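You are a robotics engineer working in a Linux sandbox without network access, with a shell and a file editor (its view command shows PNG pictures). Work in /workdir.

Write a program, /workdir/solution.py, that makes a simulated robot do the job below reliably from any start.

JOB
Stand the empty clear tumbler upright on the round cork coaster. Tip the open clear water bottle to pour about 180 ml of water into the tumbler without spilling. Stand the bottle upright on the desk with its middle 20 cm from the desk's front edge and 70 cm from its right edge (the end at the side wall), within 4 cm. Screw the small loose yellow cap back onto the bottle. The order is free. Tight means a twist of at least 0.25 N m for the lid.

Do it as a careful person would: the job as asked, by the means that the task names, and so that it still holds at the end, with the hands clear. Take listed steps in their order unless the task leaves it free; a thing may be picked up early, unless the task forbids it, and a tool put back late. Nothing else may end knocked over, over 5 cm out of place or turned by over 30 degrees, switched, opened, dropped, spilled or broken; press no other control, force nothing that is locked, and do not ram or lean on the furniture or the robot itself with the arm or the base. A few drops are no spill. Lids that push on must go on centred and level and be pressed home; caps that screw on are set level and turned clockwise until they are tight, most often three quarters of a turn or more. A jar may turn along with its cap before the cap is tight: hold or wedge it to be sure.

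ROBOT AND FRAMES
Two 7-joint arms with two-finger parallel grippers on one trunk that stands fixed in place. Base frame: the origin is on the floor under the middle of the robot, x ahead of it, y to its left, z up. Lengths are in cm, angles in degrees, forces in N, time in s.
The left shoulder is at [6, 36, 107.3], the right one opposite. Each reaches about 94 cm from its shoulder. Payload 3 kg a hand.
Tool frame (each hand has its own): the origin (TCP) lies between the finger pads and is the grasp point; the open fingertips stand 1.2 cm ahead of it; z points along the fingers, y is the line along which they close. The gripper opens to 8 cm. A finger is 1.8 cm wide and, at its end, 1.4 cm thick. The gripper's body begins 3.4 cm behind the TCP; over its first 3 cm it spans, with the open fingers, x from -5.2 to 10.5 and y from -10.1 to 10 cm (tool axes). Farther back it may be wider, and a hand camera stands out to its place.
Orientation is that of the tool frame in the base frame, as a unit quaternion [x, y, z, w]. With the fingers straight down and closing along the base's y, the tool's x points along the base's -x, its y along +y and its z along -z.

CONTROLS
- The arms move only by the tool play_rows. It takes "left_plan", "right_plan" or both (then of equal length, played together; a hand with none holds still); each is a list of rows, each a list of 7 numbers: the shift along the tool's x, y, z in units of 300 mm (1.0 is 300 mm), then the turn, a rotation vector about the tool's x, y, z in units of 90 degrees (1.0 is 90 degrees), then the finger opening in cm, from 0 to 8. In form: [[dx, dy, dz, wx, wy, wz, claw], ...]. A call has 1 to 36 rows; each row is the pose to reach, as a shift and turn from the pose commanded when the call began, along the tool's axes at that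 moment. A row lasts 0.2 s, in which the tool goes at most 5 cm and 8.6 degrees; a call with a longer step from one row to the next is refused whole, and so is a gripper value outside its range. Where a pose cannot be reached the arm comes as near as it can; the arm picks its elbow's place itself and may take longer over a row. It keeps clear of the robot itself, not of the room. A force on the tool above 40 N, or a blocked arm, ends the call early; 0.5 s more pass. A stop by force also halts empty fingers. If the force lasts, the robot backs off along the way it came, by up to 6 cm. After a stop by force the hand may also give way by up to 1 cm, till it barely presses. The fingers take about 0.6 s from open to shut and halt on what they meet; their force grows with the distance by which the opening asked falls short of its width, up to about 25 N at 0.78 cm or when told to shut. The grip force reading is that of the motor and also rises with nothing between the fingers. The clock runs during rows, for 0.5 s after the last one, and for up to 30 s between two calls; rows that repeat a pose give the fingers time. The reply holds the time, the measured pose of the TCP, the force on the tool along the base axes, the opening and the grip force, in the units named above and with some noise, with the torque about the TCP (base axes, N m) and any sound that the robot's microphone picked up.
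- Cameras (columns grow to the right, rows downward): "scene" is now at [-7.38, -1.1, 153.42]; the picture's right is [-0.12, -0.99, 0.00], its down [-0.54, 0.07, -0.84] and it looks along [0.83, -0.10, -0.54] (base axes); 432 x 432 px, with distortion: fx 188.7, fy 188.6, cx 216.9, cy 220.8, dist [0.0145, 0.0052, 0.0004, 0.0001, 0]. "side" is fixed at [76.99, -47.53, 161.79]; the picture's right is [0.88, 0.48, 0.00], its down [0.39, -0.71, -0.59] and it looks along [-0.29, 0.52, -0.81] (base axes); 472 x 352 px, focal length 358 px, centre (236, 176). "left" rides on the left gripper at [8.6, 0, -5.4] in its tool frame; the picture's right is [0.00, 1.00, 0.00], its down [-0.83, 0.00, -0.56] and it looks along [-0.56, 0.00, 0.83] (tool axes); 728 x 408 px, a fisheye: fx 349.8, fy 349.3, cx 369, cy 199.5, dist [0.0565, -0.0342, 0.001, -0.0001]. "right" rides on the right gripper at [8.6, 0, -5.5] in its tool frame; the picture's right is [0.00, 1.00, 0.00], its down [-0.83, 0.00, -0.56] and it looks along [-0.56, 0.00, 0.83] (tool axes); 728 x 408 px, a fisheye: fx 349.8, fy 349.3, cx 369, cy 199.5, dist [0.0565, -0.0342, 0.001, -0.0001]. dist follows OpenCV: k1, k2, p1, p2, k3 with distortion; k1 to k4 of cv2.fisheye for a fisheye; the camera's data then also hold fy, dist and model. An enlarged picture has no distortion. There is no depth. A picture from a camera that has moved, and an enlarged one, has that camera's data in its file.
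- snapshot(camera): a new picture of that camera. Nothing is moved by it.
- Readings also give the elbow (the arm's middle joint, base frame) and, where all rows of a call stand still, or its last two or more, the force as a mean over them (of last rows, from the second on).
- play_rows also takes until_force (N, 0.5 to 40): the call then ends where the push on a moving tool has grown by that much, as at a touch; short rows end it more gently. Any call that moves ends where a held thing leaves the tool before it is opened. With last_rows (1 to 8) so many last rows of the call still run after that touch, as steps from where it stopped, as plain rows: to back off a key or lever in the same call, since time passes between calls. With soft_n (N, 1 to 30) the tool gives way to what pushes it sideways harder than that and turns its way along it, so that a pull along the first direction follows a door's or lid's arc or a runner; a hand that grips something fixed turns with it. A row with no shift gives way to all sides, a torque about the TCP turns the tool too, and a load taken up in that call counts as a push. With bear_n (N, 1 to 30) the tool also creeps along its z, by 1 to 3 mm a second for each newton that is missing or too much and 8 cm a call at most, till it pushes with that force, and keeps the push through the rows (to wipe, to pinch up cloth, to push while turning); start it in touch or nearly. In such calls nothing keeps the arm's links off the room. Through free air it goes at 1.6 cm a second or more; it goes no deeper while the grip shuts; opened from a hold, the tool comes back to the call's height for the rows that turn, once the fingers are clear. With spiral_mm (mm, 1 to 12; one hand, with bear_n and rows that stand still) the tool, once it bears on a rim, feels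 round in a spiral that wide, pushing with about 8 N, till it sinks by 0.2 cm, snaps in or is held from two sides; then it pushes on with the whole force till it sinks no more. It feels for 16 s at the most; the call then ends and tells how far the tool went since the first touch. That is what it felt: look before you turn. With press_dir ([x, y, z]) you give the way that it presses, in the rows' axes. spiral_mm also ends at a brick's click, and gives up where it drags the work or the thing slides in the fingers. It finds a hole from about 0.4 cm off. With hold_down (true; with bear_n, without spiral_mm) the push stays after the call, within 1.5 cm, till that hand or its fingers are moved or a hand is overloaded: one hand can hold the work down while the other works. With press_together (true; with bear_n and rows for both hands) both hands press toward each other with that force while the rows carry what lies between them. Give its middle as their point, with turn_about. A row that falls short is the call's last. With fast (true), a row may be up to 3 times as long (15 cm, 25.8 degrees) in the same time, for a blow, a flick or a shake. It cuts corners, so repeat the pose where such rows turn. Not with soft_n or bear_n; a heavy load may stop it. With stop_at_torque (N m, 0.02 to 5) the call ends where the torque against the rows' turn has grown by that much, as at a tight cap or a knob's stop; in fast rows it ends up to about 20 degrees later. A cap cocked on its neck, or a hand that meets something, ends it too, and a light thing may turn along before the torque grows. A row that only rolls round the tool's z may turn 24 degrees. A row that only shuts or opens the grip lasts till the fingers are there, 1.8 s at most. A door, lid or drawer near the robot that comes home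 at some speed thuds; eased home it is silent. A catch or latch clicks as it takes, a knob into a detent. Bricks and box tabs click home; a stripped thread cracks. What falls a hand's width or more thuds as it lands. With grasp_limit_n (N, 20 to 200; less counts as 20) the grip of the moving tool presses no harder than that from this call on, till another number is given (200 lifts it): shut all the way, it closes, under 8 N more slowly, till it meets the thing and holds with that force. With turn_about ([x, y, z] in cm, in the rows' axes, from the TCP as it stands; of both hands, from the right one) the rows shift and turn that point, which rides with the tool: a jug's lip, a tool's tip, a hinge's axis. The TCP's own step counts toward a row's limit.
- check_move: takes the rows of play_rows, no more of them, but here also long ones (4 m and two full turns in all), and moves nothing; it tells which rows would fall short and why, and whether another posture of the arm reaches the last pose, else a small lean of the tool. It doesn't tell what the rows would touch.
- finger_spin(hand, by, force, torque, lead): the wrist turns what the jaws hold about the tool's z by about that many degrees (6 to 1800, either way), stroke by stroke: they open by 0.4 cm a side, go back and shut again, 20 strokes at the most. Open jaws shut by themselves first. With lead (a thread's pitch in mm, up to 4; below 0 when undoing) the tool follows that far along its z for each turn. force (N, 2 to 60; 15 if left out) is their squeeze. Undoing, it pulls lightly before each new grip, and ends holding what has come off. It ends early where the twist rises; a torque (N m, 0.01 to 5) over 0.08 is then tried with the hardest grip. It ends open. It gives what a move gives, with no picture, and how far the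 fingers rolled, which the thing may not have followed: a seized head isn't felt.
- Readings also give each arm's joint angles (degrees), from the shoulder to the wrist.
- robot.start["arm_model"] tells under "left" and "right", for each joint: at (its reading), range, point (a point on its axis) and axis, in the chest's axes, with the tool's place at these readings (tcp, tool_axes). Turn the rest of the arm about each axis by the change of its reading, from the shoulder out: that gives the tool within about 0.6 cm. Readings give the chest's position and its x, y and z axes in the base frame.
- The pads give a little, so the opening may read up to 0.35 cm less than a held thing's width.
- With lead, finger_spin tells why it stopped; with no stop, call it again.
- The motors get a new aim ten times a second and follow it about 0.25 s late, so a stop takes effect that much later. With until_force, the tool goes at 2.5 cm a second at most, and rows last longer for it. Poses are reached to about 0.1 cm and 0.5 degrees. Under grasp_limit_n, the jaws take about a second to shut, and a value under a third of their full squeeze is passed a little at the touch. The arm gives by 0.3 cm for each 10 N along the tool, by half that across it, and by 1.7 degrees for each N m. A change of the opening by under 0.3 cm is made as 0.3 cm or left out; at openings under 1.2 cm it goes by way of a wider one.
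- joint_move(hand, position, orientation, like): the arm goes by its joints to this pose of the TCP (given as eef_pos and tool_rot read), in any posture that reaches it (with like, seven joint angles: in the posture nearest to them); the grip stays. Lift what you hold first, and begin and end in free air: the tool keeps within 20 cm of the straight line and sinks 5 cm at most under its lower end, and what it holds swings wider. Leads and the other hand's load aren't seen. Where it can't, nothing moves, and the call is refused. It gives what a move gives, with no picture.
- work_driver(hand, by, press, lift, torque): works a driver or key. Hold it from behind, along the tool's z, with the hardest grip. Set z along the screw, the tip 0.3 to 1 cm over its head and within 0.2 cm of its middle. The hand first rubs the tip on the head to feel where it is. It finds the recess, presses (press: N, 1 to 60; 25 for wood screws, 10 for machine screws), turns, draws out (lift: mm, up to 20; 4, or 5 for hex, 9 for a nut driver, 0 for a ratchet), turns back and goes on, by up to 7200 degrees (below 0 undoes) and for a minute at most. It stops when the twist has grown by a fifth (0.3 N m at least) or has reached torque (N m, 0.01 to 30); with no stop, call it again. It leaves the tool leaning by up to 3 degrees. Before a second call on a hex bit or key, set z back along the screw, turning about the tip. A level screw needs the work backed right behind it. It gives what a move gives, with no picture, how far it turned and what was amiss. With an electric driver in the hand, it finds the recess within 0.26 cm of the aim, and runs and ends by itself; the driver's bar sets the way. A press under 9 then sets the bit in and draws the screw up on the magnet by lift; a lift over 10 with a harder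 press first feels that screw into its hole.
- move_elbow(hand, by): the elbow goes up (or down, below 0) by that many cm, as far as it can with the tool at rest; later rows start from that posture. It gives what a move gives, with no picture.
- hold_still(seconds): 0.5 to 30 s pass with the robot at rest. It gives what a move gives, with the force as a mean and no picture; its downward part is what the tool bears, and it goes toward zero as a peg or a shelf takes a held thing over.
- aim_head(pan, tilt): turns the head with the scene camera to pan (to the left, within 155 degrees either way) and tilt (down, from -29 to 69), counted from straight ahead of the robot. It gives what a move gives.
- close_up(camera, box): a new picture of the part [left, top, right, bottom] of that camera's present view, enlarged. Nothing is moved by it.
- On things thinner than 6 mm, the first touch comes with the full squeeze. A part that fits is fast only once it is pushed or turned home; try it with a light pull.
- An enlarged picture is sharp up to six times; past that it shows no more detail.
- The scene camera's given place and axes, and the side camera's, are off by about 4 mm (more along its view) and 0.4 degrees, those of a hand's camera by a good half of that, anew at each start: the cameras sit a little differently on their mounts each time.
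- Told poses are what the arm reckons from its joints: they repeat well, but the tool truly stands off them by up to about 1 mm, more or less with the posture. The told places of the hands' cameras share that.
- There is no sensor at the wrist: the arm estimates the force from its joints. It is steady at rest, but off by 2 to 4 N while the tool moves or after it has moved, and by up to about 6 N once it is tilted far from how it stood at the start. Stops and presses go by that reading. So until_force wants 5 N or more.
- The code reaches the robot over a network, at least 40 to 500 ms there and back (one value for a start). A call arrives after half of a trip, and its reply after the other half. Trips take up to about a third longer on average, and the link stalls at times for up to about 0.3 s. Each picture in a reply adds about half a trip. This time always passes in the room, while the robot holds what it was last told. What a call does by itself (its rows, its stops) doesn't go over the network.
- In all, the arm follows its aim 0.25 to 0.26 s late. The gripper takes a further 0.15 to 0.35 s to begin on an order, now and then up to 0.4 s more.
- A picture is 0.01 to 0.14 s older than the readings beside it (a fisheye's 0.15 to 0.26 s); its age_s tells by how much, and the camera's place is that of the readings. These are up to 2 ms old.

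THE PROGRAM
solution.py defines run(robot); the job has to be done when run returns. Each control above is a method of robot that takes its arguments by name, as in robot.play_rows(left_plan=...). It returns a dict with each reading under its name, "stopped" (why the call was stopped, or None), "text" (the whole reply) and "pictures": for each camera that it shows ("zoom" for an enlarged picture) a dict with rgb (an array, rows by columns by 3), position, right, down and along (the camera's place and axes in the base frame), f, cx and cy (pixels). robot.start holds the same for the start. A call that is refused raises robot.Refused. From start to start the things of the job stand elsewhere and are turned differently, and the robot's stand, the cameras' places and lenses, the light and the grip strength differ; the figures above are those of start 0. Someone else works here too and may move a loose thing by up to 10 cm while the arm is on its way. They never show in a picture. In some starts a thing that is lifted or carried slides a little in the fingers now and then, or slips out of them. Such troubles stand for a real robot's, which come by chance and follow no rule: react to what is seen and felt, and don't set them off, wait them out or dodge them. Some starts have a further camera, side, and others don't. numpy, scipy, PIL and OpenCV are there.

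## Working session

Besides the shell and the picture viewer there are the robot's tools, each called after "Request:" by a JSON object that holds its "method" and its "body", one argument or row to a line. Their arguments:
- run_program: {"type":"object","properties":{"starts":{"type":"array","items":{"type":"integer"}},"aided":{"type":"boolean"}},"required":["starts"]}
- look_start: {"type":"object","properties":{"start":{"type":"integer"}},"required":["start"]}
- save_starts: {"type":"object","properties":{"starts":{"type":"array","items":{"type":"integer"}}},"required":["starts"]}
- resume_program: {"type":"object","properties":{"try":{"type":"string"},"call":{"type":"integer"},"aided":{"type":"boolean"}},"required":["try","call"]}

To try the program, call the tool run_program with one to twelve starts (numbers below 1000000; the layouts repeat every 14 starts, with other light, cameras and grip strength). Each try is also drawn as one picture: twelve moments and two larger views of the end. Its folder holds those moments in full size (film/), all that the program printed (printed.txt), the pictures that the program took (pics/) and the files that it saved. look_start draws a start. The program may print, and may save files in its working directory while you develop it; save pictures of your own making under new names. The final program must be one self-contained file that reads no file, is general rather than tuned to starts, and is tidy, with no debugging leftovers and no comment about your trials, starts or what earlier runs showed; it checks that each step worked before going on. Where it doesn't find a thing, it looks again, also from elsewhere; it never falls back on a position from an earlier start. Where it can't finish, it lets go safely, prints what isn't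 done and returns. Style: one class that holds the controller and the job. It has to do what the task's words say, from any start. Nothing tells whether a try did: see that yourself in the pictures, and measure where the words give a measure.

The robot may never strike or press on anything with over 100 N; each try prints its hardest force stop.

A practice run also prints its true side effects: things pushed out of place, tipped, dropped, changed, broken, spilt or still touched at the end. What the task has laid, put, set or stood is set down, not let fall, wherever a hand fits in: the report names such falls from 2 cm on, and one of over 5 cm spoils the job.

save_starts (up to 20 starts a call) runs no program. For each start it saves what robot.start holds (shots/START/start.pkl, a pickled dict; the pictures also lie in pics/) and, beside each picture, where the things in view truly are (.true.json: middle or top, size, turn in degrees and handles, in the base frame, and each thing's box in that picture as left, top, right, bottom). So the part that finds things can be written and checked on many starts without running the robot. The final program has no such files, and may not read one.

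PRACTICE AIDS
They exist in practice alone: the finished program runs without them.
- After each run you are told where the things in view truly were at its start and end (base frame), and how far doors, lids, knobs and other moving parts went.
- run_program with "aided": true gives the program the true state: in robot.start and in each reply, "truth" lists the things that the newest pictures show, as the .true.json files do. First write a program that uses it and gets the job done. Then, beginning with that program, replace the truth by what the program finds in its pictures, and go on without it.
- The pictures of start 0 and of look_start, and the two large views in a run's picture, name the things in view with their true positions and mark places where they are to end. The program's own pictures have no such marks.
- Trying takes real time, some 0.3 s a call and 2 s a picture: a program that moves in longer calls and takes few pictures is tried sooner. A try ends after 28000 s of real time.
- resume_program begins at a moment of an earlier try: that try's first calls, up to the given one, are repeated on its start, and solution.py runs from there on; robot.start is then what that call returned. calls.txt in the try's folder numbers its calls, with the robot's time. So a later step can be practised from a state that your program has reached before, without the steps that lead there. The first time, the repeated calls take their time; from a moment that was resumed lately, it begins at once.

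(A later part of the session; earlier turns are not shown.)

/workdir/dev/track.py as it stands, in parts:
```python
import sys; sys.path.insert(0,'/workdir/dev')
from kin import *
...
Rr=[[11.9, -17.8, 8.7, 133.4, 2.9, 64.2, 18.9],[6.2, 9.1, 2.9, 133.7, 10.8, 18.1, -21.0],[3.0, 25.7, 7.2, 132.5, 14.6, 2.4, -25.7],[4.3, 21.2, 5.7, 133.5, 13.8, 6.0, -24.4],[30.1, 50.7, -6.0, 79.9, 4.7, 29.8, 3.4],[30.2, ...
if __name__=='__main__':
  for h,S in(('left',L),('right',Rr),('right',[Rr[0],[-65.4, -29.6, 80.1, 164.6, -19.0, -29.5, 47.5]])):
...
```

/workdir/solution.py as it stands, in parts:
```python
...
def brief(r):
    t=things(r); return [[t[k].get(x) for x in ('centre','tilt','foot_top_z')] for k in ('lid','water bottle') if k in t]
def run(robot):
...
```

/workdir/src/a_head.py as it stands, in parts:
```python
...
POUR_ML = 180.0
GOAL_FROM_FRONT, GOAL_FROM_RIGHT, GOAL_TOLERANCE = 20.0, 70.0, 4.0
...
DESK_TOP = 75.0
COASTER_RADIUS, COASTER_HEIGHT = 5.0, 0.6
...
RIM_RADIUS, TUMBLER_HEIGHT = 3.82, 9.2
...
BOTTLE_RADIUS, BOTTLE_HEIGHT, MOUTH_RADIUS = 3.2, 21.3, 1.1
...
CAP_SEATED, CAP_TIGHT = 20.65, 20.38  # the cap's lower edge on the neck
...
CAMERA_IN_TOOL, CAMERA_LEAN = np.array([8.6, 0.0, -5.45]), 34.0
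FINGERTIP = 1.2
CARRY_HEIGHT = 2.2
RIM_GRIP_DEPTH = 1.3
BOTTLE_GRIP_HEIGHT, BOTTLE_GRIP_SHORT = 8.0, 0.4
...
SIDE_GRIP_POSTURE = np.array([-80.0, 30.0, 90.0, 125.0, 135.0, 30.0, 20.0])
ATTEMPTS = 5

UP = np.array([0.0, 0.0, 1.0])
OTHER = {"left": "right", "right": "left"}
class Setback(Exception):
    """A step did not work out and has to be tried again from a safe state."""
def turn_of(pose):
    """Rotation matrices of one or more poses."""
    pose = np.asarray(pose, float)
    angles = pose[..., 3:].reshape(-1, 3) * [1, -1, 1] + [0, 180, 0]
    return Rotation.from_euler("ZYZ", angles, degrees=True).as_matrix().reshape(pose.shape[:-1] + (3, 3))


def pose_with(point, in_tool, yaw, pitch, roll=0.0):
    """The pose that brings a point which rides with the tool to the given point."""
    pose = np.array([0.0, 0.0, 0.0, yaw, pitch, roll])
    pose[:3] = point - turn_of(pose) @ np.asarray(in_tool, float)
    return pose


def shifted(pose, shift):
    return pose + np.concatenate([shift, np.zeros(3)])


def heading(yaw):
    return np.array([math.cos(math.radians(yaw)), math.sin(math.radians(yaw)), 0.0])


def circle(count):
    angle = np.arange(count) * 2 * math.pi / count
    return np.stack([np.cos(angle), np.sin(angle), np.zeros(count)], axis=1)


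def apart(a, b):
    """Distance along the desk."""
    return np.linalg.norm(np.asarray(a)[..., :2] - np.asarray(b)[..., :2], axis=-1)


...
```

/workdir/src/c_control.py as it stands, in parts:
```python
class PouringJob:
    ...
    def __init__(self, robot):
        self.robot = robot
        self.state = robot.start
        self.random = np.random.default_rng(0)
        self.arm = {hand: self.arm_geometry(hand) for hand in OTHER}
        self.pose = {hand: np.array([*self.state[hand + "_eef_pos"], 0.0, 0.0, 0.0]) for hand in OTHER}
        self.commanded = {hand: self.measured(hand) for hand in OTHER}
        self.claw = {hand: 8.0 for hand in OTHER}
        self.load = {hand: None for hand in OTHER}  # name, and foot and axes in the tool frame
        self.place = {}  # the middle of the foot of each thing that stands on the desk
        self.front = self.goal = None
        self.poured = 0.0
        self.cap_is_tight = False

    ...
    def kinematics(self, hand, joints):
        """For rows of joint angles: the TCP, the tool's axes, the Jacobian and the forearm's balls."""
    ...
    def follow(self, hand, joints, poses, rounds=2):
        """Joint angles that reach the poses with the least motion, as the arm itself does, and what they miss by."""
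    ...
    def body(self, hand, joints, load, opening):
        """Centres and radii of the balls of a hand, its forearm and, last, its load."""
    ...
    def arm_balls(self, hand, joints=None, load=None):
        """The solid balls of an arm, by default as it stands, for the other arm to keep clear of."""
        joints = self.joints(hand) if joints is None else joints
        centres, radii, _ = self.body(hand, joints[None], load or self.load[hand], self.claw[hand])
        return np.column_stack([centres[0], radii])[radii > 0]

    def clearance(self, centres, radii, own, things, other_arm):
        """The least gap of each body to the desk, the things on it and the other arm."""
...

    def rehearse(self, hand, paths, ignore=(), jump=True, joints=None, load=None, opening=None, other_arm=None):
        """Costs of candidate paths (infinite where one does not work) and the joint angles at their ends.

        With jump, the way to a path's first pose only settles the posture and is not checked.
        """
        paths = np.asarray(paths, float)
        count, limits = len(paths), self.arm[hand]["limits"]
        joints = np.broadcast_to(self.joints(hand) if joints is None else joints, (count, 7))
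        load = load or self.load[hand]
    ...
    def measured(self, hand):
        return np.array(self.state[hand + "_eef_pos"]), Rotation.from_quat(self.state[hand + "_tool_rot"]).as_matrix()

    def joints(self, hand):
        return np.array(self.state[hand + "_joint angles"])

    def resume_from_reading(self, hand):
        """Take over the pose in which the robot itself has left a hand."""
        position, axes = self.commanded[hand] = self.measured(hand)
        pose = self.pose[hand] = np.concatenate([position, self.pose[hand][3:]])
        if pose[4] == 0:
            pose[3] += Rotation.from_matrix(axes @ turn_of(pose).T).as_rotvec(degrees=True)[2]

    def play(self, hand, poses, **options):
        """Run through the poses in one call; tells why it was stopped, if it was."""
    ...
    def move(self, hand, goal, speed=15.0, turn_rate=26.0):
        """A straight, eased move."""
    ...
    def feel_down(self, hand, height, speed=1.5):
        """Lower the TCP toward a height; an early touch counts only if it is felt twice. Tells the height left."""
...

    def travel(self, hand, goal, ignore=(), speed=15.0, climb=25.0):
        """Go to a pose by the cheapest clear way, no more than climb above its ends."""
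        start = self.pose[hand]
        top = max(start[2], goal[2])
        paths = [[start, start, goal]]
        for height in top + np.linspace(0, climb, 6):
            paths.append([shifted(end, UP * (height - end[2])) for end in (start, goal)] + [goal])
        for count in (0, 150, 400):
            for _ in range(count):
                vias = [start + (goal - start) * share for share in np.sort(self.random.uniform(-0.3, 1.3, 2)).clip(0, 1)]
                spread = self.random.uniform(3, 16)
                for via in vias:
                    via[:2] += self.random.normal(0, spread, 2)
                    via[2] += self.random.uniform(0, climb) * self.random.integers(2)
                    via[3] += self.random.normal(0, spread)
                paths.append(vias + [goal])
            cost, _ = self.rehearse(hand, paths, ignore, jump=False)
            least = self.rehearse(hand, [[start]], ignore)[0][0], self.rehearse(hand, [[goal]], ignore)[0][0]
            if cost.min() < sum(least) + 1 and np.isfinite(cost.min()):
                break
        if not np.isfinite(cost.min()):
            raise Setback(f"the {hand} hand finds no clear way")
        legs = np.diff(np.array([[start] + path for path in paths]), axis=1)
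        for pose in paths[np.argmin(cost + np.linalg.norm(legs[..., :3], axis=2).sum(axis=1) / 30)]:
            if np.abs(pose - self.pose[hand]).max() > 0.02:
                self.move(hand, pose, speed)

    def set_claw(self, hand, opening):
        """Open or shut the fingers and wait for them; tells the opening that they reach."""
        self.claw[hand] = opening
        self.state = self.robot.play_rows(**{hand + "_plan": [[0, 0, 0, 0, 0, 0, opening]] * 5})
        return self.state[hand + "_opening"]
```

```bash
cd /workdir; python3 - <<'E'
s=open('src/c_control.py').read()
a=s.index('    def rehearse'); b=s.index('    # Moves')
s=s[:a]+'''    def rehearse(self, hand, paths, ignore=(), jump=True, load=None, opening=None, other_arm=None):
        """Costs of candidate paths (infinite where one does not work) and the joint angles at their ends.

        With jump, the way to a path's first pose only settles the posture and is not checked.
        """
        paths = np.asarray(paths, float)
        count, limits = len(paths), self.arm[hand]["limits"]
        start, joints = np.tile(self.pose[hand], (count, 1)), np.tile(self.joints(hand), (count, 1))
        load = load or self.load[hand]
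        opening = self.claw[hand] if opening is None else opening
        other_arm = self.arm_balls(OTHER[hand]) if other_arm is None else other_arm
        things = {name: foot for name, foot in self.place.items() if name not in ignore}
        works, margin, gap = np.ones(count, bool), np.full(count, np.inf), np.full(count, np.inf)
        for leg in range(paths.shape[1]):
            way = paths[:, leg] - start
            checked = leg > 0 or not jump
            size = max(np.linalg.norm(way[:, :3], axis=1).max() / 2.5, np.abs(way[:, 3:]).sum(axis=1).max() / 8)
            steps = max(1, math.ceil(size if checked else size / 2))
            for step in range(1, steps + 1):
                live = np.flatnonzero(works)
                if not len(live):
                    break
                poses = start[live] + way[live] * step / steps
                angles, miss = self.follow(hand, joints[live], poses, 2 if step < steps else 4)
                joints[live] = angles
                if checked or step == steps:
                    room = np.minimum(angles - limits[:, 0], limits[:, 1] - angles).min(axis=1)
                    free = self.clearance(*self.body(hand, angles, load, opening), things, other_arm)
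                    margin[live], gap[live] = np.minimum(margin[live], room), np.minimum(gap[live], free)
                    works[live] = (miss < 0.4) & (room > 3) & (free > 0.4)
            start = paths[:, leg]
        cost = 2 * (np.maximum(25 - margin, 0) / 20) ** 2 + 3 * (np.maximum(4 - gap, 0) / 3.5) ** 2
        return np.where(works, cost, np.inf), joints

'''+s[b:]
a=s.index('    def travel'); b=s.index('    def set_claw')
s=s[:a]+'''    def travel(self, hand, goal, ignore=(), speed=15.0, climb=25.0):
        """Go to a pose by the cheapest clear way, which rises by climb at the most."""
        start = self.pose[hand]
        paths = [[start, start, goal]]
        for height in max(start[2], goal[2]) + np.linspace(0, climb, 6):
            paths.append([shifted(end, UP * (height - end[2])) for end in (start, goal)] + [goal])
        fair = self.rehearse(hand, [[start], [goal]], ignore)[0].max() + 0.7
        for more in (0, 150, 400):
            paths += [self.detour(start, goal, climb) for _ in range(more)]
            cost, _ = self.rehearse(hand, paths, ignore, jump=False)
            if cost.min() < fair:
                break
        if not np.isfinite(cost.min()):
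            raise Setback(f"the {hand} hand finds no clear way")
        legs = np.diff(np.array([[start] + path for path in paths]), axis=1)
        for pose in paths[np.argmin(cost + np.linalg.norm(legs[..., :3], axis=2).sum(axis=1) / 30)]:
            if np.abs(pose - self.pose[hand]).max() > 0.02:
                self.move(hand, pose, speed)

    def detour(self, start, goal, climb):
        """A path to the goal by way of two random poses."""
        spread = self.random.uniform(3, 16)
        path = [start + (goal - start) * share for share in np.sort(self.random.uniform(-0.3, 1.3, 2)).clip(0, 1)]
        for pose in path:
            pose[[0, 1, 3]] += self.random.normal(0, spread, 3)
            pose[2] += self.random.uniform(0, climb) * self.random.integers(2)
        return path + [goal]

'''+s[b:]
open('src/c_control.py','w').write(s)
E
cat > src/e_handle.py <<'E'
    # Taking things and putting them down

    def grips(self, hand, name):
        """Ways to hold a thing, as pitch, roll and the load that the hand then has."""
        if hand == "left":
            ways = [(90, 180, [BOTTLE_GRIP_SHORT, 0, -BOTTLE_GRIP_HEIGHT])]
        elif name == "bottle":
            ways = [(pitch, 0, [0, 0, -CAP_TIGHT - 0.4]) for pitch in (0, 12, 24)]
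        elif name == "cap":
            ways = [(pitch, 0, [0, 0, -heading(pitch) @ [FINGERTIP, 0.9, 0] - 0.15]) for pitch in (0, 12, 21)]
        else:
            ways = [(pitch, 0, [0, side * (RIM_RADIUS - 0.1), depth - TUMBLER_HEIGHT]) for side in (-1, 1)
                    for pitch, depth in ((0, 2.1), (10, 1.9), (-10, 1.9), (20, 1.4), (-20, 1.4), (25, 1.1))]
        axes = [turn_of([0, 0, 0, 0, pitch, roll]).T for pitch, roll, _ in ways]
        return [(pitch, roll, (name, back @ foot, back)) for (pitch, roll, foot), back in zip(ways, axes)]

    def stand_offs(self, hand, name, grip):
        """The poses on the way in to a grip, from each of which the thing is looked at."""
        if hand == "left":
            return [shifted(grip, UP * up - heading(grip[3]) * back) for back, up in ((13, 12), (7, 0))]
        return [shifted(grip, UP * up) for up in ((10, 3) if name == "cap" else (13, 4.5))]

    def plan_put(self, hand, grip, spots, ignore=()):
        """Poses that stand a load on the spots, with their costs."""
        pitch, roll, load = grip
        poses = np.array([pose_with(spot, load[1], yaw, pitch, roll) for spot in spots for yaw in YAWS[hand]])
        paths = [[self.stand_offs(hand, load[0], pose)[-1], shifted(pose, UP * CARRY_HEIGHT), pose] for pose in poses]
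        return poses, self.rehearse(hand, paths, (load[0], *ignore), load=load, opening=OPENINGS[hand, load[0]])[0]

    def plan_take(self, hand, name, spots=None, ignore=(), level=False):
        """The best cost, grip and way in for taking a thing, so that it can also be stood on one of the spots."""
        best = (np.inf, None, None)
        for grip in self.grips(hand, name)[:1 if level else None]:
            pitch, roll, load = grip
            poses = [pose_with(self.place[name], load[1], yaw, pitch, roll) for yaw in YAWS[hand]]
            paths = np.array([self.stand_offs(hand, name, pose) + [pose] for pose in poses])
            cost, _ = self.rehearse(hand, paths, (name, *ignore), opening=OPENINGS[hand, name])
            cost += np.abs(paths[:, 0, 3] - self.pose[hand][3]) / 200 + abs(pitch) % 90 / 40
            if spots is not None and cost.min() < best[0]:
                cost += self.plan_put(hand, grip, spots, ignore)[1].min()
            if cost.min() < best[0]:
                best = (cost.min(), grip, paths[np.argmin(cost)])
        return best

    def take(self, hand, name, spots=None, ignore=(), level=False):
        """Close in on a thing, looking at it on the way, and grip it."""
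        for _ in range(ATTEMPTS):
            _, grip, path = self.plan_take(hand, name, spots, ignore, level)
            if grip is None:
                raise Setback(f"the {hand} hand can't get at the {name}")
            self.travel(hand, path[0])
            if self.close_in(hand, name, path):
                break
        else:
            raise Setback(f"the {name} does not stay in one place")
        low, high = GRIPPED[hand, name]
        if not low < self.set_claw(hand, 0.0) < high:
            self.set_claw(hand, OPENINGS[hand, name])
            self.back_off(hand, name)
            raise Setback(f"the grip missed the {name}")
        position, axes = self.measured(hand)
        foot = axes.T @ (self.place.pop(name) - position)
        self.load[hand] = (name, np.array([foot[0], grip[2][1][1], foot[2]]), grip[2][2])

    def close_in(self, hand, name, path):
        """Follow the way in, corrected by each look; tells whether the thing was still there."""
        planned = self.place[name]
        self.set_claw(hand, OPENINGS[hand, name])
        for pose in path[1:]:
            seen = self.look(hand, name)
            shift = self.place[name] - planned
            if not seen or np.linalg.norm(shift) > 2.0:
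                self.move(hand, path[0])
                if not seen:
                    self.search(name)
                return False
            if pose is not path[-1] and np.any(pose != path[-1]):
                self.move(hand, shifted(pose, shift), speed=10)
        way = path[-1, :3] - path[-2, :3]
        self.move(hand, shifted(path[-1], shift - way * 0.8), speed=6)
        if hand == "left":
            self.move(hand, shifted(path[-1], shift), speed=4)
        elif self.feel_down(hand, path[-1, 2] + shift[2]) > 0.5:
            self.move(hand, path[0])
            return False
        return True

    def holds(self, hand):
        name = self.load[hand][0]
        low, high = GRIPPED[hand, name]
        return low < self.state[hand + "_opening"] < high

    def foot_of_load(self, hand):
        position, axes = self.measured(hand)
        return position + axes @ self.load[hand][1]

    def lift(self, hand):
        """Raise the load just clear of the desk and make sure that it came along."""
        self.move(hand, shifted(self.pose[hand], UP * (DESK_TOP + CARRY_HEIGHT - self.foot_of_load(hand)[2])), speed=3)
        if not self.holds(hand):
            raise Setback(f"the {self.load[hand][0]} slipped out")

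    def carry(self, hand, spots, extra=0.0, ignore=()):
        """Carry the load low over the desk to the best of the spots; tells that spot."""
        _, _, _, yaw, pitch, roll = self.pose[hand]
        poses, cost = self.plan_put(hand, (pitch, roll, self.load[hand]), spots, ignore)
        cost += np.repeat(np.broadcast_to(extra, len(spots)), len(YAWS[hand])) + np.abs(poses[:, 3] - yaw) / 100
        for choice in np.argsort(cost)[:4]:
            if np.isfinite(cost[choice]):
                spot = spots[choice // len(YAWS[hand])]
                if self.carry_to(hand, shifted(poses[choice], UP * (DESK_TOP + CARRY_HEIGHT - spot[2]))):
                    return spot
        raise Setback(f"there is no way to carry the {self.load[hand][0]} to its place")

    def carry_to(self, hand, goal):
        """Travel with the load, as low as the things in the way allow; tells whether there was a way."""
        return any(self.try_travel(hand, goal, speed=CARRY_SPEED, climb=climb) for climb in (0.0, 12.0))

    def set_down(self, hand, height):
        """Lower the load until it stands on a surface at that height."""
        self.feel_down(hand, self.pose[hand][2] - (self.foot_of_load(hand)[2] - height) - 0.5)
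        if not self.holds(hand):
            raise Setback(f"the {self.load[hand][0]} slipped out")
        self.place[self.load[hand][0]] = np.array([*self.foot_of_load(hand)[:2], height])

    def let_go(self, hand):
        name = self.load[hand][0]
        self.set_claw(hand, OPENINGS[hand, name])
        self.load[hand] = None
        self.back_off(hand, name)

    def back_off(self, hand, name):
        """Draw the open fingers straight away from a thing, then farther where there is room."""
        far, near = self.stand_offs(hand, name, self.pose[hand])
        self.move(hand, near, speed=6)
        self.try_travel(hand, far)

E
cat > src/f_job.py <<'E'
    # The steps of the job

    def free_spots(self, xs, ys, gap, apart_from):
        """Points on the desk, xs counted from its front edge, that keep a gap to the given things."""
        spots = [np.array([self.front + x, y, DESK_TOP]) for x in xs for y in ys]
        return [spot for spot in spots
                if all(apart(spot, self.place[name]) > gap for name in apart_from if name in self.place)]

    def park_cap(self, needed):
        """Lay the cap before the right shoulder, clear of the coaster and of the left arm's work."""
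        others = ("tumbler", "coaster", "bottle")
        if self.place["cap"][1] < PARKING_Y + 8 and self.plan_take("right", "cap", level=True)[0] < 3 \
                and apart(self.place["cap"], self.place["coaster"]) > 13:
            return
        spots = self.free_spots((8, 14, 20), PARKING_Y + np.array([4, -2, -8, -14]), 14, others)
        spots = sorted(spots, key=lambda spot: apart(spot, [self.front + 12, PARKING_Y]))[:4]
        if not needed and (not spots or self.plan_take("right", "cap", spots)[0] > 4.5):
            return
        if self.load["left"]:
            self.let_go("left")
            self.rest("left")
        self.take("right", "cap", spots)
        self.lift("right")
        self.carry("right", spots, extra=np.arange(len(spots)) * 0.2)
        self.set_down("right", DESK_TOP)
        self.let_go("right")

    def tumbler_is_placed(self):
        return apart(self.place["tumbler"], self.place["coaster"]) < 1.2

    def place_tumbler(self):
        if self.tumbler_is_placed():
            return
        if not self.cap_is_tight:
            self.park_cap(needed=False)
        self.look("left")
        self.take("right", "tumbler", [self.place["coaster"] + UP * COASTER_HEIGHT], ignore=("coaster",))
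        self.lift("right")
        for _ in range(ATTEMPTS):
            self.look("left")
            spot = self.carry("right", [self.place["coaster"] + UP * COASTER_HEIGHT], ignore=("coaster",))
            self.look("right", "coaster") or self.look("left", "coaster")
            if apart(spot, self.place["coaster"]) < 2.0:
                break
        self.move("right", shifted(self.pose["right"], (self.place["coaster"] - self.foot_of_load("right")) * [1, 1, 0]))
        self.set_down("right", DESK_TOP + COASTER_HEIGHT)
        self.let_go("right")
        if not (self.look("right", "tumbler", "coaster") and self.tumbler_is_placed()):
            raise Setback("the tumbler is not seen in the middle of the coaster")

    def turn_left_hand_level(self):
        """Swing the left wrist over, high above the desk, into the posture for gripping from the side."""
        if self.pose["left"][4] != 0:
            return
        self.travel("left", np.array([*REST["left"][:3], 0.0, 0.0, 0.0]))
        orientation = Rotation.from_matrix(turn_of(SIDE_GRIP_POSE)).as_quat()
        self.state = self.robot.joint_move(hand="left", position=SIDE_GRIP_POSE[:3].tolist(),
                                           orientation=orientation.tolist(), like=SIDE_GRIP_POSTURE)
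        self.pose["left"] = SIDE_GRIP_POSE.copy()
        self.resume_from_reading("left")
        if self.state["stopped"]:
            raise Setback(self.state["stopped"])

    def rest(self, hand):
        """Take a hand up and aside, to where its camera overlooks the desk."""
        self.travel(hand, SIDE_GRIP_POSE if hand == "left" and self.pose[hand][4] != 0 else REST[hand])

    def pouring_pose(self, yaw, way, tilt):
        """The left hand's pose with the bottle tilted toward the tumbler; way 1 tips it to the hand's right."""
        _, foot, axes = self.load["left"]
        forward = heading(yaw - 90 * way)
        lip = foot + axes[:, 2] * BOTTLE_HEIGHT + [0, way * MOUTH_RADIUS, 0]
        pose = pose_with(self.place["tumbler"] - forward * LIP_SHORT, lip, yaw, 90, 180 + way * max(tilt, 55))
        cos, sin, _ = heading(tilt)
        hanging = max(-foot[0] * cos + BOTTLE_RADIUS * sin, math.hypot(10.2 * sin, 5.3 * cos))
        over_rim = self.place["tumbler"][2] + TUMBLER_HEIGHT + 3.0 - (lip[0] - 3.0) * cos
        pose[2], pose[5] = max(DESK_TOP + CARRY_HEIGHT + hanging, over_rim), 180 + way * tilt
        return pose

    def plan_pour(self):
        """From which side to pour, and the right hand's pose for watching the level meanwhile."""
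        sides = list(itertools.product(YAWS["left"], (1, -1)))
        paths = np.array([[self.pouring_pose(*side, tilt) for tilt in (0, 30, 55, 75, 95)] for side in sides])
        nowhere = np.array([[0.0, 0.0, -100.0, 0.0]])
        cost, tilted = self.rehearse("left", paths, ("tumbler", "coaster"), other_arm=nowhere)
        _, upright = self.rehearse("left", paths[:, :1], other_arm=nowhere)
        cost += [(way < 0) * 1.5 + abs(yaw - self.pose["left"][3]) / 150 for yaw, way in sides]
        target = self.place["tumbler"] + UP * 6.0
        views = np.array([pose_with(target - reach * (heading(yaw) * math.cos(dip) - UP * math.sin(dip)),
                                    CAMERA_IN_TOOL, yaw, 90 - CAMERA_LEAN - WATCH_DIP + 4)
                          for yaw in range(-30, 150, 10) for reach in (24, 29, 35)
                          for dip in [math.radians(WATCH_DIP)]])
        eyes = views[:, :3] + turn_of(views) @ CAMERA_IN_TOOL
        sights = eyes[:, None] + (target - eyes)[:, None] * np.linspace(0, 1, 12)[:, None]
        best = (np.inf, None, None)
        for choice in np.argsort(cost)[:5]:
            if cost[choice] < best[0]:
                pouring = self.arm_balls("left", tilted[choice])
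                busy = np.vstack([pouring, self.arm_balls("left", upright[choice]), self.arm_balls("left")])
                total = cost[choice] + self.rehearse("right", views[:, None], other_arm=busy)[0]
                blocking = pouring[np.linalg.norm(pouring[:, :3] - target, axis=1) > 9]
                open_by = (np.linalg.norm(sights[:, :, None] - blocking[:, :3], axis=3) - blocking[:, 3]).min(axis=(1, 2))
                total += np.where(open_by < 4.5, np.inf, apart(eyes, target) / 20)
                total += (1 + turn_of(views)[:, :2, 2] @ heading(sides[choice][0] - 90 * sides[choice][1])[:2] / 0.6) / 2
                if total.min() < best[0]:
                    best = (total.min(), sides[choice], views[np.argmin(total)])
        if best[1] is None:
            raise Setback("no pose is found to pour from")
        return best[1:]

    def pour_water(self):
        if self.poured > POUR_ML - POUR_SLACK:
            return
        self.park_cap(needed=False)
        self.rest("right")
        self.look("right")
        self.turn_left_hand_level()
        self.take("left", "bottle")
        side, view = self.plan_pour()
        self.travel("right", view)
        if not self.look("right", "tumbler") or not self.tumbler_is_placed():
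            raise Setback("the tumbler is not seen on the coaster")
        self.lift("left")
        if not self.carry_to("left", self.pouring_pose(*side, 0)):
            raise Setback("there is no way to carry the bottle to the tumbler")
        self.pour(side)
        self.rest("right")
        self.stand_bottle_for_capping()

    def tilt_to(self, side, tilt, rate):
        """Turn the bottle along its pouring path at that many degrees a second."""
        now = (self.pose["left"][5] - 180) * side[1]
        count = min(36, max(1, math.ceil(abs(tilt - now) / rate * 5)))
        poses = np.array([self.pouring_pose(*side, angle) for angle in np.linspace(now, tilt, count + 1)[1:]])
        stopped = self.play("left", poses)
        if stopped:
            raise Setback(stopped)

    def stand_bottle_for_capping(self):
        """Stand the bottle where both hands reach it well; the left hand keeps hold of it."""
        spots = self.free_spots((8, 12, 16, 20), range(-18, 16, 4), 11.5, ("coaster", "tumbler", "cap"))
        above = [[pose_with(spot + UP * 23, [0, 0, 0], 20, 0)] for spot in spots]
        extra = self.rehearse("right", above, other_arm=np.array([[0.0, 0.0, -100.0, 0.0]]))[0]
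        self.carry("left", spots, extra + apart(np.array(spots), self.foot_of_load("left")) / 30)
        self.set_down("left", DESK_TOP)

    def place_bottle(self):
        if self.load["left"]:
            self.let_go("left")
        self.rest("left")
        offsets = np.vstack([[0, 0, 0]] + [radius * circle(8) for radius in (1.2, 2.4, 3.2)])
        spots = [spot for spot in self.goal + offsets
                 if apart(spot, self.place["coaster"]) > COASTER_RADIUS + BOTTLE_RADIUS + 0.3]
        spots = spots[:1 if apart(self.goal, self.place["tumbler"]) > 9 else 6]
        self.take("right", "bottle", spots)
        self.lift("right")
        self.carry("right", spots, extra=apart(np.array(spots), self.goal), ignore=("coaster",))
        self.set_down("right", DESK_TOP)
        self.let_go("right")
        if not self.look("right", "bottle") or apart(self.place["bottle"], self.goal) > GOAL_TOLERANCE - 0.5:
            raise Setback("the bottle is not seen at its place")

E
python3 - <<'E'
s=open('/workdir/src/c_control.py').read()
s=s.replace('''    def travel(self, hand, goal, ignore=(), speed=15.0, climb=25.0):
        """Go to a pose by the cheapest clear way, which rises by climb at the most."""
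''','''    def travel(self, hand, goal, **options):
        if not self.try_travel(hand, goal, **options):
            raise Setback(f"the {hand} hand finds no clear way")

    def try_travel(self, hand, goal, ignore=(), speed=15.0, climb=25.0):
        """Go to a pose by the cheapest clear way that rises by climb at the most; tells whether there is one."""
''').replace('''            raise Setback(f"the {hand} hand finds no clear way")
        legs''','''            return False
        legs''').replace('''                self.move(hand, pose, speed)

''','''                self.move(hand, pose, speed)
        return True

''')
open('/workdir/src/c_control.py','w').write(s)
s=open('/workdir/src/a_head.py').read()
a=s.index('RIM_GRIP_DEPTH'); b=s.index('ATTEMPTS')
s=s[:a]+'''CARRY_SPEED = 8.0
BOTTLE_GRIP_HEIGHT, BOTTLE_GRIP_SHORT = 8.0, 0.4
OPENINGS = {("right", "tumbler"): 3.4, ("right", "cap"): 5.0, ("right", "bottle"): 6.0, ("left", "bottle"): 8.0}
GRIPPED = {("right", "tumbler"): (0.15, 1.0), ("right", "cap"): (2.7, 3.4), ("right", "bottle"): (2.7, 3.5),
           ("left", "bottle"): (5.6, 6.6)}
YAWS = {"left": range(-110, 11, 5), "right": range(-100, 221, 10)}
CLUTTER_FROM_FRONT, CLUTTER_HEIGHT = 48.0, 25.0  # the back of the desk is kept clear of
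REST = {"left": np.array([60.0, 30.0, 120.0, -15.0, 0.0, 0.0]), "right": np.array([60.0, -24.0, 118.0, 15.0, 0.0, 0.0])}
SIDE_GRIP_POSE = np.array([66.0, 34.0, 116.0, -45.0, 90.0, 180.0])
SIDE_GRIP_POSTURE = [-80.0, 30.0, 90.0, 125.0, 135.0, 30.0, 20.0]
PARKING_Y = -34.0
LIP_SHORT = 0.6  # the stream leaves the lip this far before the tumbler's middle
WATCH_DIP = 20.0
POUR_SLACK = 7.0
'''+s[b:]
open('/workdir/src/a_head.py','w').write(s)
E
cat > src/b_vision.py <<'E'
E
cat > src/d_look.py <<'E'
E
cat > src/g_rest.py <<'E'
E
cat > build.py <<'E'
import glob
open('/workdir/job.py','w').write(''.join(open(f).read() for f in sorted(glob.glob('/workdir/src/*.py'))))
E
cat > dev/fake.py <<'E'
"""kinematic stand-in for the robot, to test the planner offline"""
import sys,pickle,copy,time,json,glob; sys.path[:0]=['/workdir','/workdir/dev']
import numpy as np, job, kin
from job import *
np.set_printoptions(precision=1,suppress=True,linewidth=200)
START=pickle.load(open('/workdir/shots/0/start.pkl','rb'))
LAY=[]
for s in range(14):
    th={}
    for f in glob.glob(f'/workdir/shots/{s}/pics/*.true.json'):
        for t in json.load(open(f))['things']: th[t['name']]=t.get('centre',t.get('top'))[:2]
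    th.setdefault('lid',{2:[74,.7],3:[69,1],4:[69,5.4],5:[69,5.9],6:[69,3],10:[64,8],13:[64,8]}.get(s))
    LAY.append(dict(tumbler=th['tumbler'],coaster=th['coaster'],bottle=th['water bottle'],cap=th['lid'],desk=th['desk']))
class Fake:
    Refused=ValueError
    def __init__(s): s.start=copy.deepcopy({k:v for k,v in START.items() if k!='pictures'}); s.st=dict(s.start); s.t=0; s.calls=0
    def put(s,h,q):
        p,R,_,_=s.job.kinematics(h,q[None]); s.st[h+'_joint angles']=q.tolist(); s.st[h+'_eef_pos']=p[0].tolist(); s.st[h+'_tool_rot']=Rotation.from_matrix(R[0]).as_quat().tolist()
    def play_rows(s,left_plan=None,right_plan=None,**kw):
        h='left' if left_plan else 'right'; rows=np.array(left_plan or right_plan); assert len(rows)<=36
        p=np.array(s.st[h+'_eef_pos']); R=Rotation.from_quat(s.st[h+'_tool_rot']); q=np.array(s.st[h+'_joint angles'])
        P=p+R.apply(rows[:,:3]*30); RR=R*Rotation.from_rotvec(rows[:,3:6]*90,degrees=True)
        assert np.linalg.norm(np.diff(np.vstack([p,P]),axis=0),axis=1).max()<5.0
        assert np.degrees((Rotation.concatenate([R,RR])[:-1].inv()*RR).magnitude()).max()<8.6
        import warnings; warnings.simplefilter('ignore')
        for a,e in zip(P,RR.as_euler('ZYZ',degrees=True)):
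            q=s.job.follow(h,q[None],np.array([[*a,e[0],180-e[1],e[2]]]),3)[0][0]
        s.put(h,q); s.st['stopped']=None; s.t+=len(rows)*.2+.6; s.calls+=1
        s.st[h+'_opening']=rows[-1,6] or s.job.width(h)
        return dict(s.st)
    def joint_move(s,hand,position,orientation,like):
        q=kin.ik(hand,position,Rotation.from_quat(orientation).as_matrix(),.5); s.put(hand,q[np.argmin(np.linalg.norm(q-like,axis=1))]); s.st['stopped']=None; return dict(s.st)
class J(PouringJob):
    def look(s,hand,*names): return True
    def width(s,h): return np.mean(GRIPPED[h,s.taking[h]])
    def take(s,hand,name,*a,**k):
        s.taking[hand]=name; super().take(hand,name,*a,**k); s.log.append(f"{hand[0]}:{name}{s.pose[hand][3:5]}")
    def set_down(s,hand,h):
        super().set_down(hand,h); s.log.append(f"put{s.foot_of_load(hand)[:2]}y{s.pose[hand][3]:.0f}")
    def plan_pour(s):
        r=super().plan_pour(); s.log.append(f"pour{r[0]} view{r[1][3]:.0f},{apart(r[1],s.place['tumbler']):.0f}"); return r
    def pour(s,side):
        s.tilt_to(side,60,20); s.tilt_to(side,93,20); s.tilt_to(side,0,30); s.poured=180
    def fit_cap(s):
        s.park_cap(True)
        if not s.load['left']: s.take('left','bottle'); s.set_down('left',DESK_TOP)
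        s.take('right','cap',level=True); s.lift('right')
        s.travel('right',pose_with(s.place['bottle']+UP*25,[0,0,0],40,0)); s.load['right']=None; s.set_claw('right',6); s.cap_is_tight=True
def trial(lay,verbose=True):
    f=Fake(); j=f.job=J(f); j.taking={}; j.log=[]
    j.front=lay['desk'][0]-42.5; j.goal=np.array([j.front+20,lay['desk'][1]-12,75])
    j.place={k:np.array([*v,75.]) for k,v in lay.items() if k!='desk'}
    t=time.time(); res='ok'
    try:
        j.rest('left'); j.rest('right')
        for st in (j.place_tumbler,j.pour_water,j.fit_cap,j.place_bottle): st()
        j.rest('right')
    except Setback as e: res=f'FAIL {st.__name__}: {e}'
    return f"{res} cpu{time.time()-t:.0f} sim{f.t:.0f} n{f.calls} | "+' '.join(j.log)
if __name__=='__main__':
    for i in map(int,sys.argv[1:]): print(i,trial(LAY[i]),flush=True)
E
python3 build.py; export OMP_NUM_THREADS=1; (python3 dev/fake.py 0 1 2 3 4 5 6 > /tmp/a.txt 2>&1 & python3 dev/fake.py 7 8 9 10 11 12 13 > /tmp/b.txt 2>&1; wait); cat /tmp/a.txt /tmp/b.txt
```

```text
0 FAIL fit_cap: the right hand finds no clear way cpu5 sim111 n54 | r:cap[80. 12.] put[ 72. -36.]y80 r:tumbler[80.  0.] put[76.8  1.3]y80 l:bottle[-35.  90.] pour(-40, 1) view50,12 put[66. 10.]y-40 r:cap[10.  0.]
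1 FAIL fit_cap: the right hand finds no clear way cpu4 sim114 n57 | r:cap[10.  0.] put[ 72. -36.]y20 r:tumbler[20.  0.] put[63.7 13.7]y20 l:bottle[-90.  90.] pour(-75, 1) view60,12 put[78. -2.]y-95 r:cap[10.  0.]
2 FAIL fit_cap: the right hand finds no clear way cpu5 sim113 n53 | r:cap[60. 12.] put[ 77. -36.]y60 r:tumbler[60. 10.] put[84.5 -4.3]y-20 l:bottle[-35.  90.] pour(-30, 1) view60,12 put[71.  6.]y-40 r:cap[10.  0.]
3 FAIL fit_cap: the right hand finds no clear way cpu4 sim107 n54 | r:cap[10.  0.] put[ 66. -36.]y20 r:tumbler[20.  0.] put[ 64.9 -11.9]y20 l:bottle[-30.  90.] pour(-50, 1) view40,12 put[70.  2.]y-45 r:cap[10.  0.]
4 FAIL fit_cap: the right hand finds no clear way cpu5 sim108 n53 | r:cap[20.  0.] put[ 72. -36.]y20 r:tumbler[20.  0.] put[79.5  0.4]y80 l:bottle[-45.  90.] pour(-45, 1) view40,12 put[66. 10.]y-45 r:cap[10.  0.]
5 FAIL fit_cap: the right hand finds no clear way cpu5 sim109 n53 | r:cap[40. 12.] put[ 72. -36.]y40 r:tumbler[40.  0.] put[79.5  0.9]y80 l:bottle[-45.  90.] pour(-45, 1) view40,12 put[66. 10.]y-45 r:cap[10.  0.]
6 FAIL fit_cap: the right hand finds no clear way cpu4 sim114 n54 | r:cap[90. 12.] put[ 72. -36.]y90 r:tumbler[90.  0.] put[79.5 -2. ]y90 l:bottle[-40.  90.] pour(-40, 1) view50,12 put[70.  6.]y-40 r:cap[10.  0.]
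7 FAIL fit_cap: the right hand finds no clear way cpu4 sim107 n52 | r:cap[20. 12.] put[ 83. -30.]y-70 r:tumbler[-70.   0.] put[69.9 -6.7]y-70 l:bottle[-45.  90.] pour(-45, 1) view40,12 put[71.  6.]y-45 r:cap[10.  0.]
8 FAIL fit_cap: the right hand finds no clear way cpu5 sim114 n55 | r:cap[10.  0.] put[ 72. -36.]y10 r:tumbler[10.  0.] put[76.7  8. ]y-50 l:bottle[-45.  90.] pour(-45, 1) view50,12 put[66. 14.]y-45 r:cap[10.  0.]
9 FAIL fit_cap: the right hand finds no clear way cpu5 sim114 n53 | r:cap[0. 0.] put[ 78. -42.]y0 r:tumbler[ 0. 10.] put[78.8  6.2]y0 l:bottle[-25.  90.] pour(-35, 1) view50,12 put[66. 14.]y-35 r:cap[10.  0.]
10 FAIL fit_cap: the right hand finds no clear way cpu6 sim115 n54 | r:cap[70.  0.] put[ 67. -36.]y70 r:tumbler[70. 10.] put[61.  18.7]y20 l:bottle[-100.   90.] pour(-75, 1) view30,12 put[73.  2.]y-105 r:cap[10.  0.]
11 FAIL fit_cap: the right hand finds no clear way cpu5 sim143 n69 | r:tumbler[10.  0.] put[73.7  6.4]y100 l:bottle[-40.  90.] pour(-40, 1) view50,12 put[61. -2.]y-50 r:cap[-40.  21.] put[ 61. -36.]y-10 l:bottle[-50.  90.] put[61. -2.]y-50 r:cap[-10.   0.]
12 FAIL fit_cap: the right hand finds no clear way cpu6 sim112 n54 | r:cap[10. 12.] put[ 72. -36.]y10 r:tumbler[10.  0.] put[66.3 -3.5]y10 l:bottle[-40.  90.] pour(-45, 1) view50,12 put[66. 10.]y-45 r:cap[10.  0.]
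13 FAIL fit_cap: the right hand finds no clear way cpu5 sim111 n54 | r:cap[80.  0.] put[ 67. -36.]y80 r:tumbler[80.  0.] put[62.7  0.2]y80 l:bottle[-40.  90.] pour(-45, 1) view50,12 put[65. 14.]y-45 r:cap[10.  0.]
```

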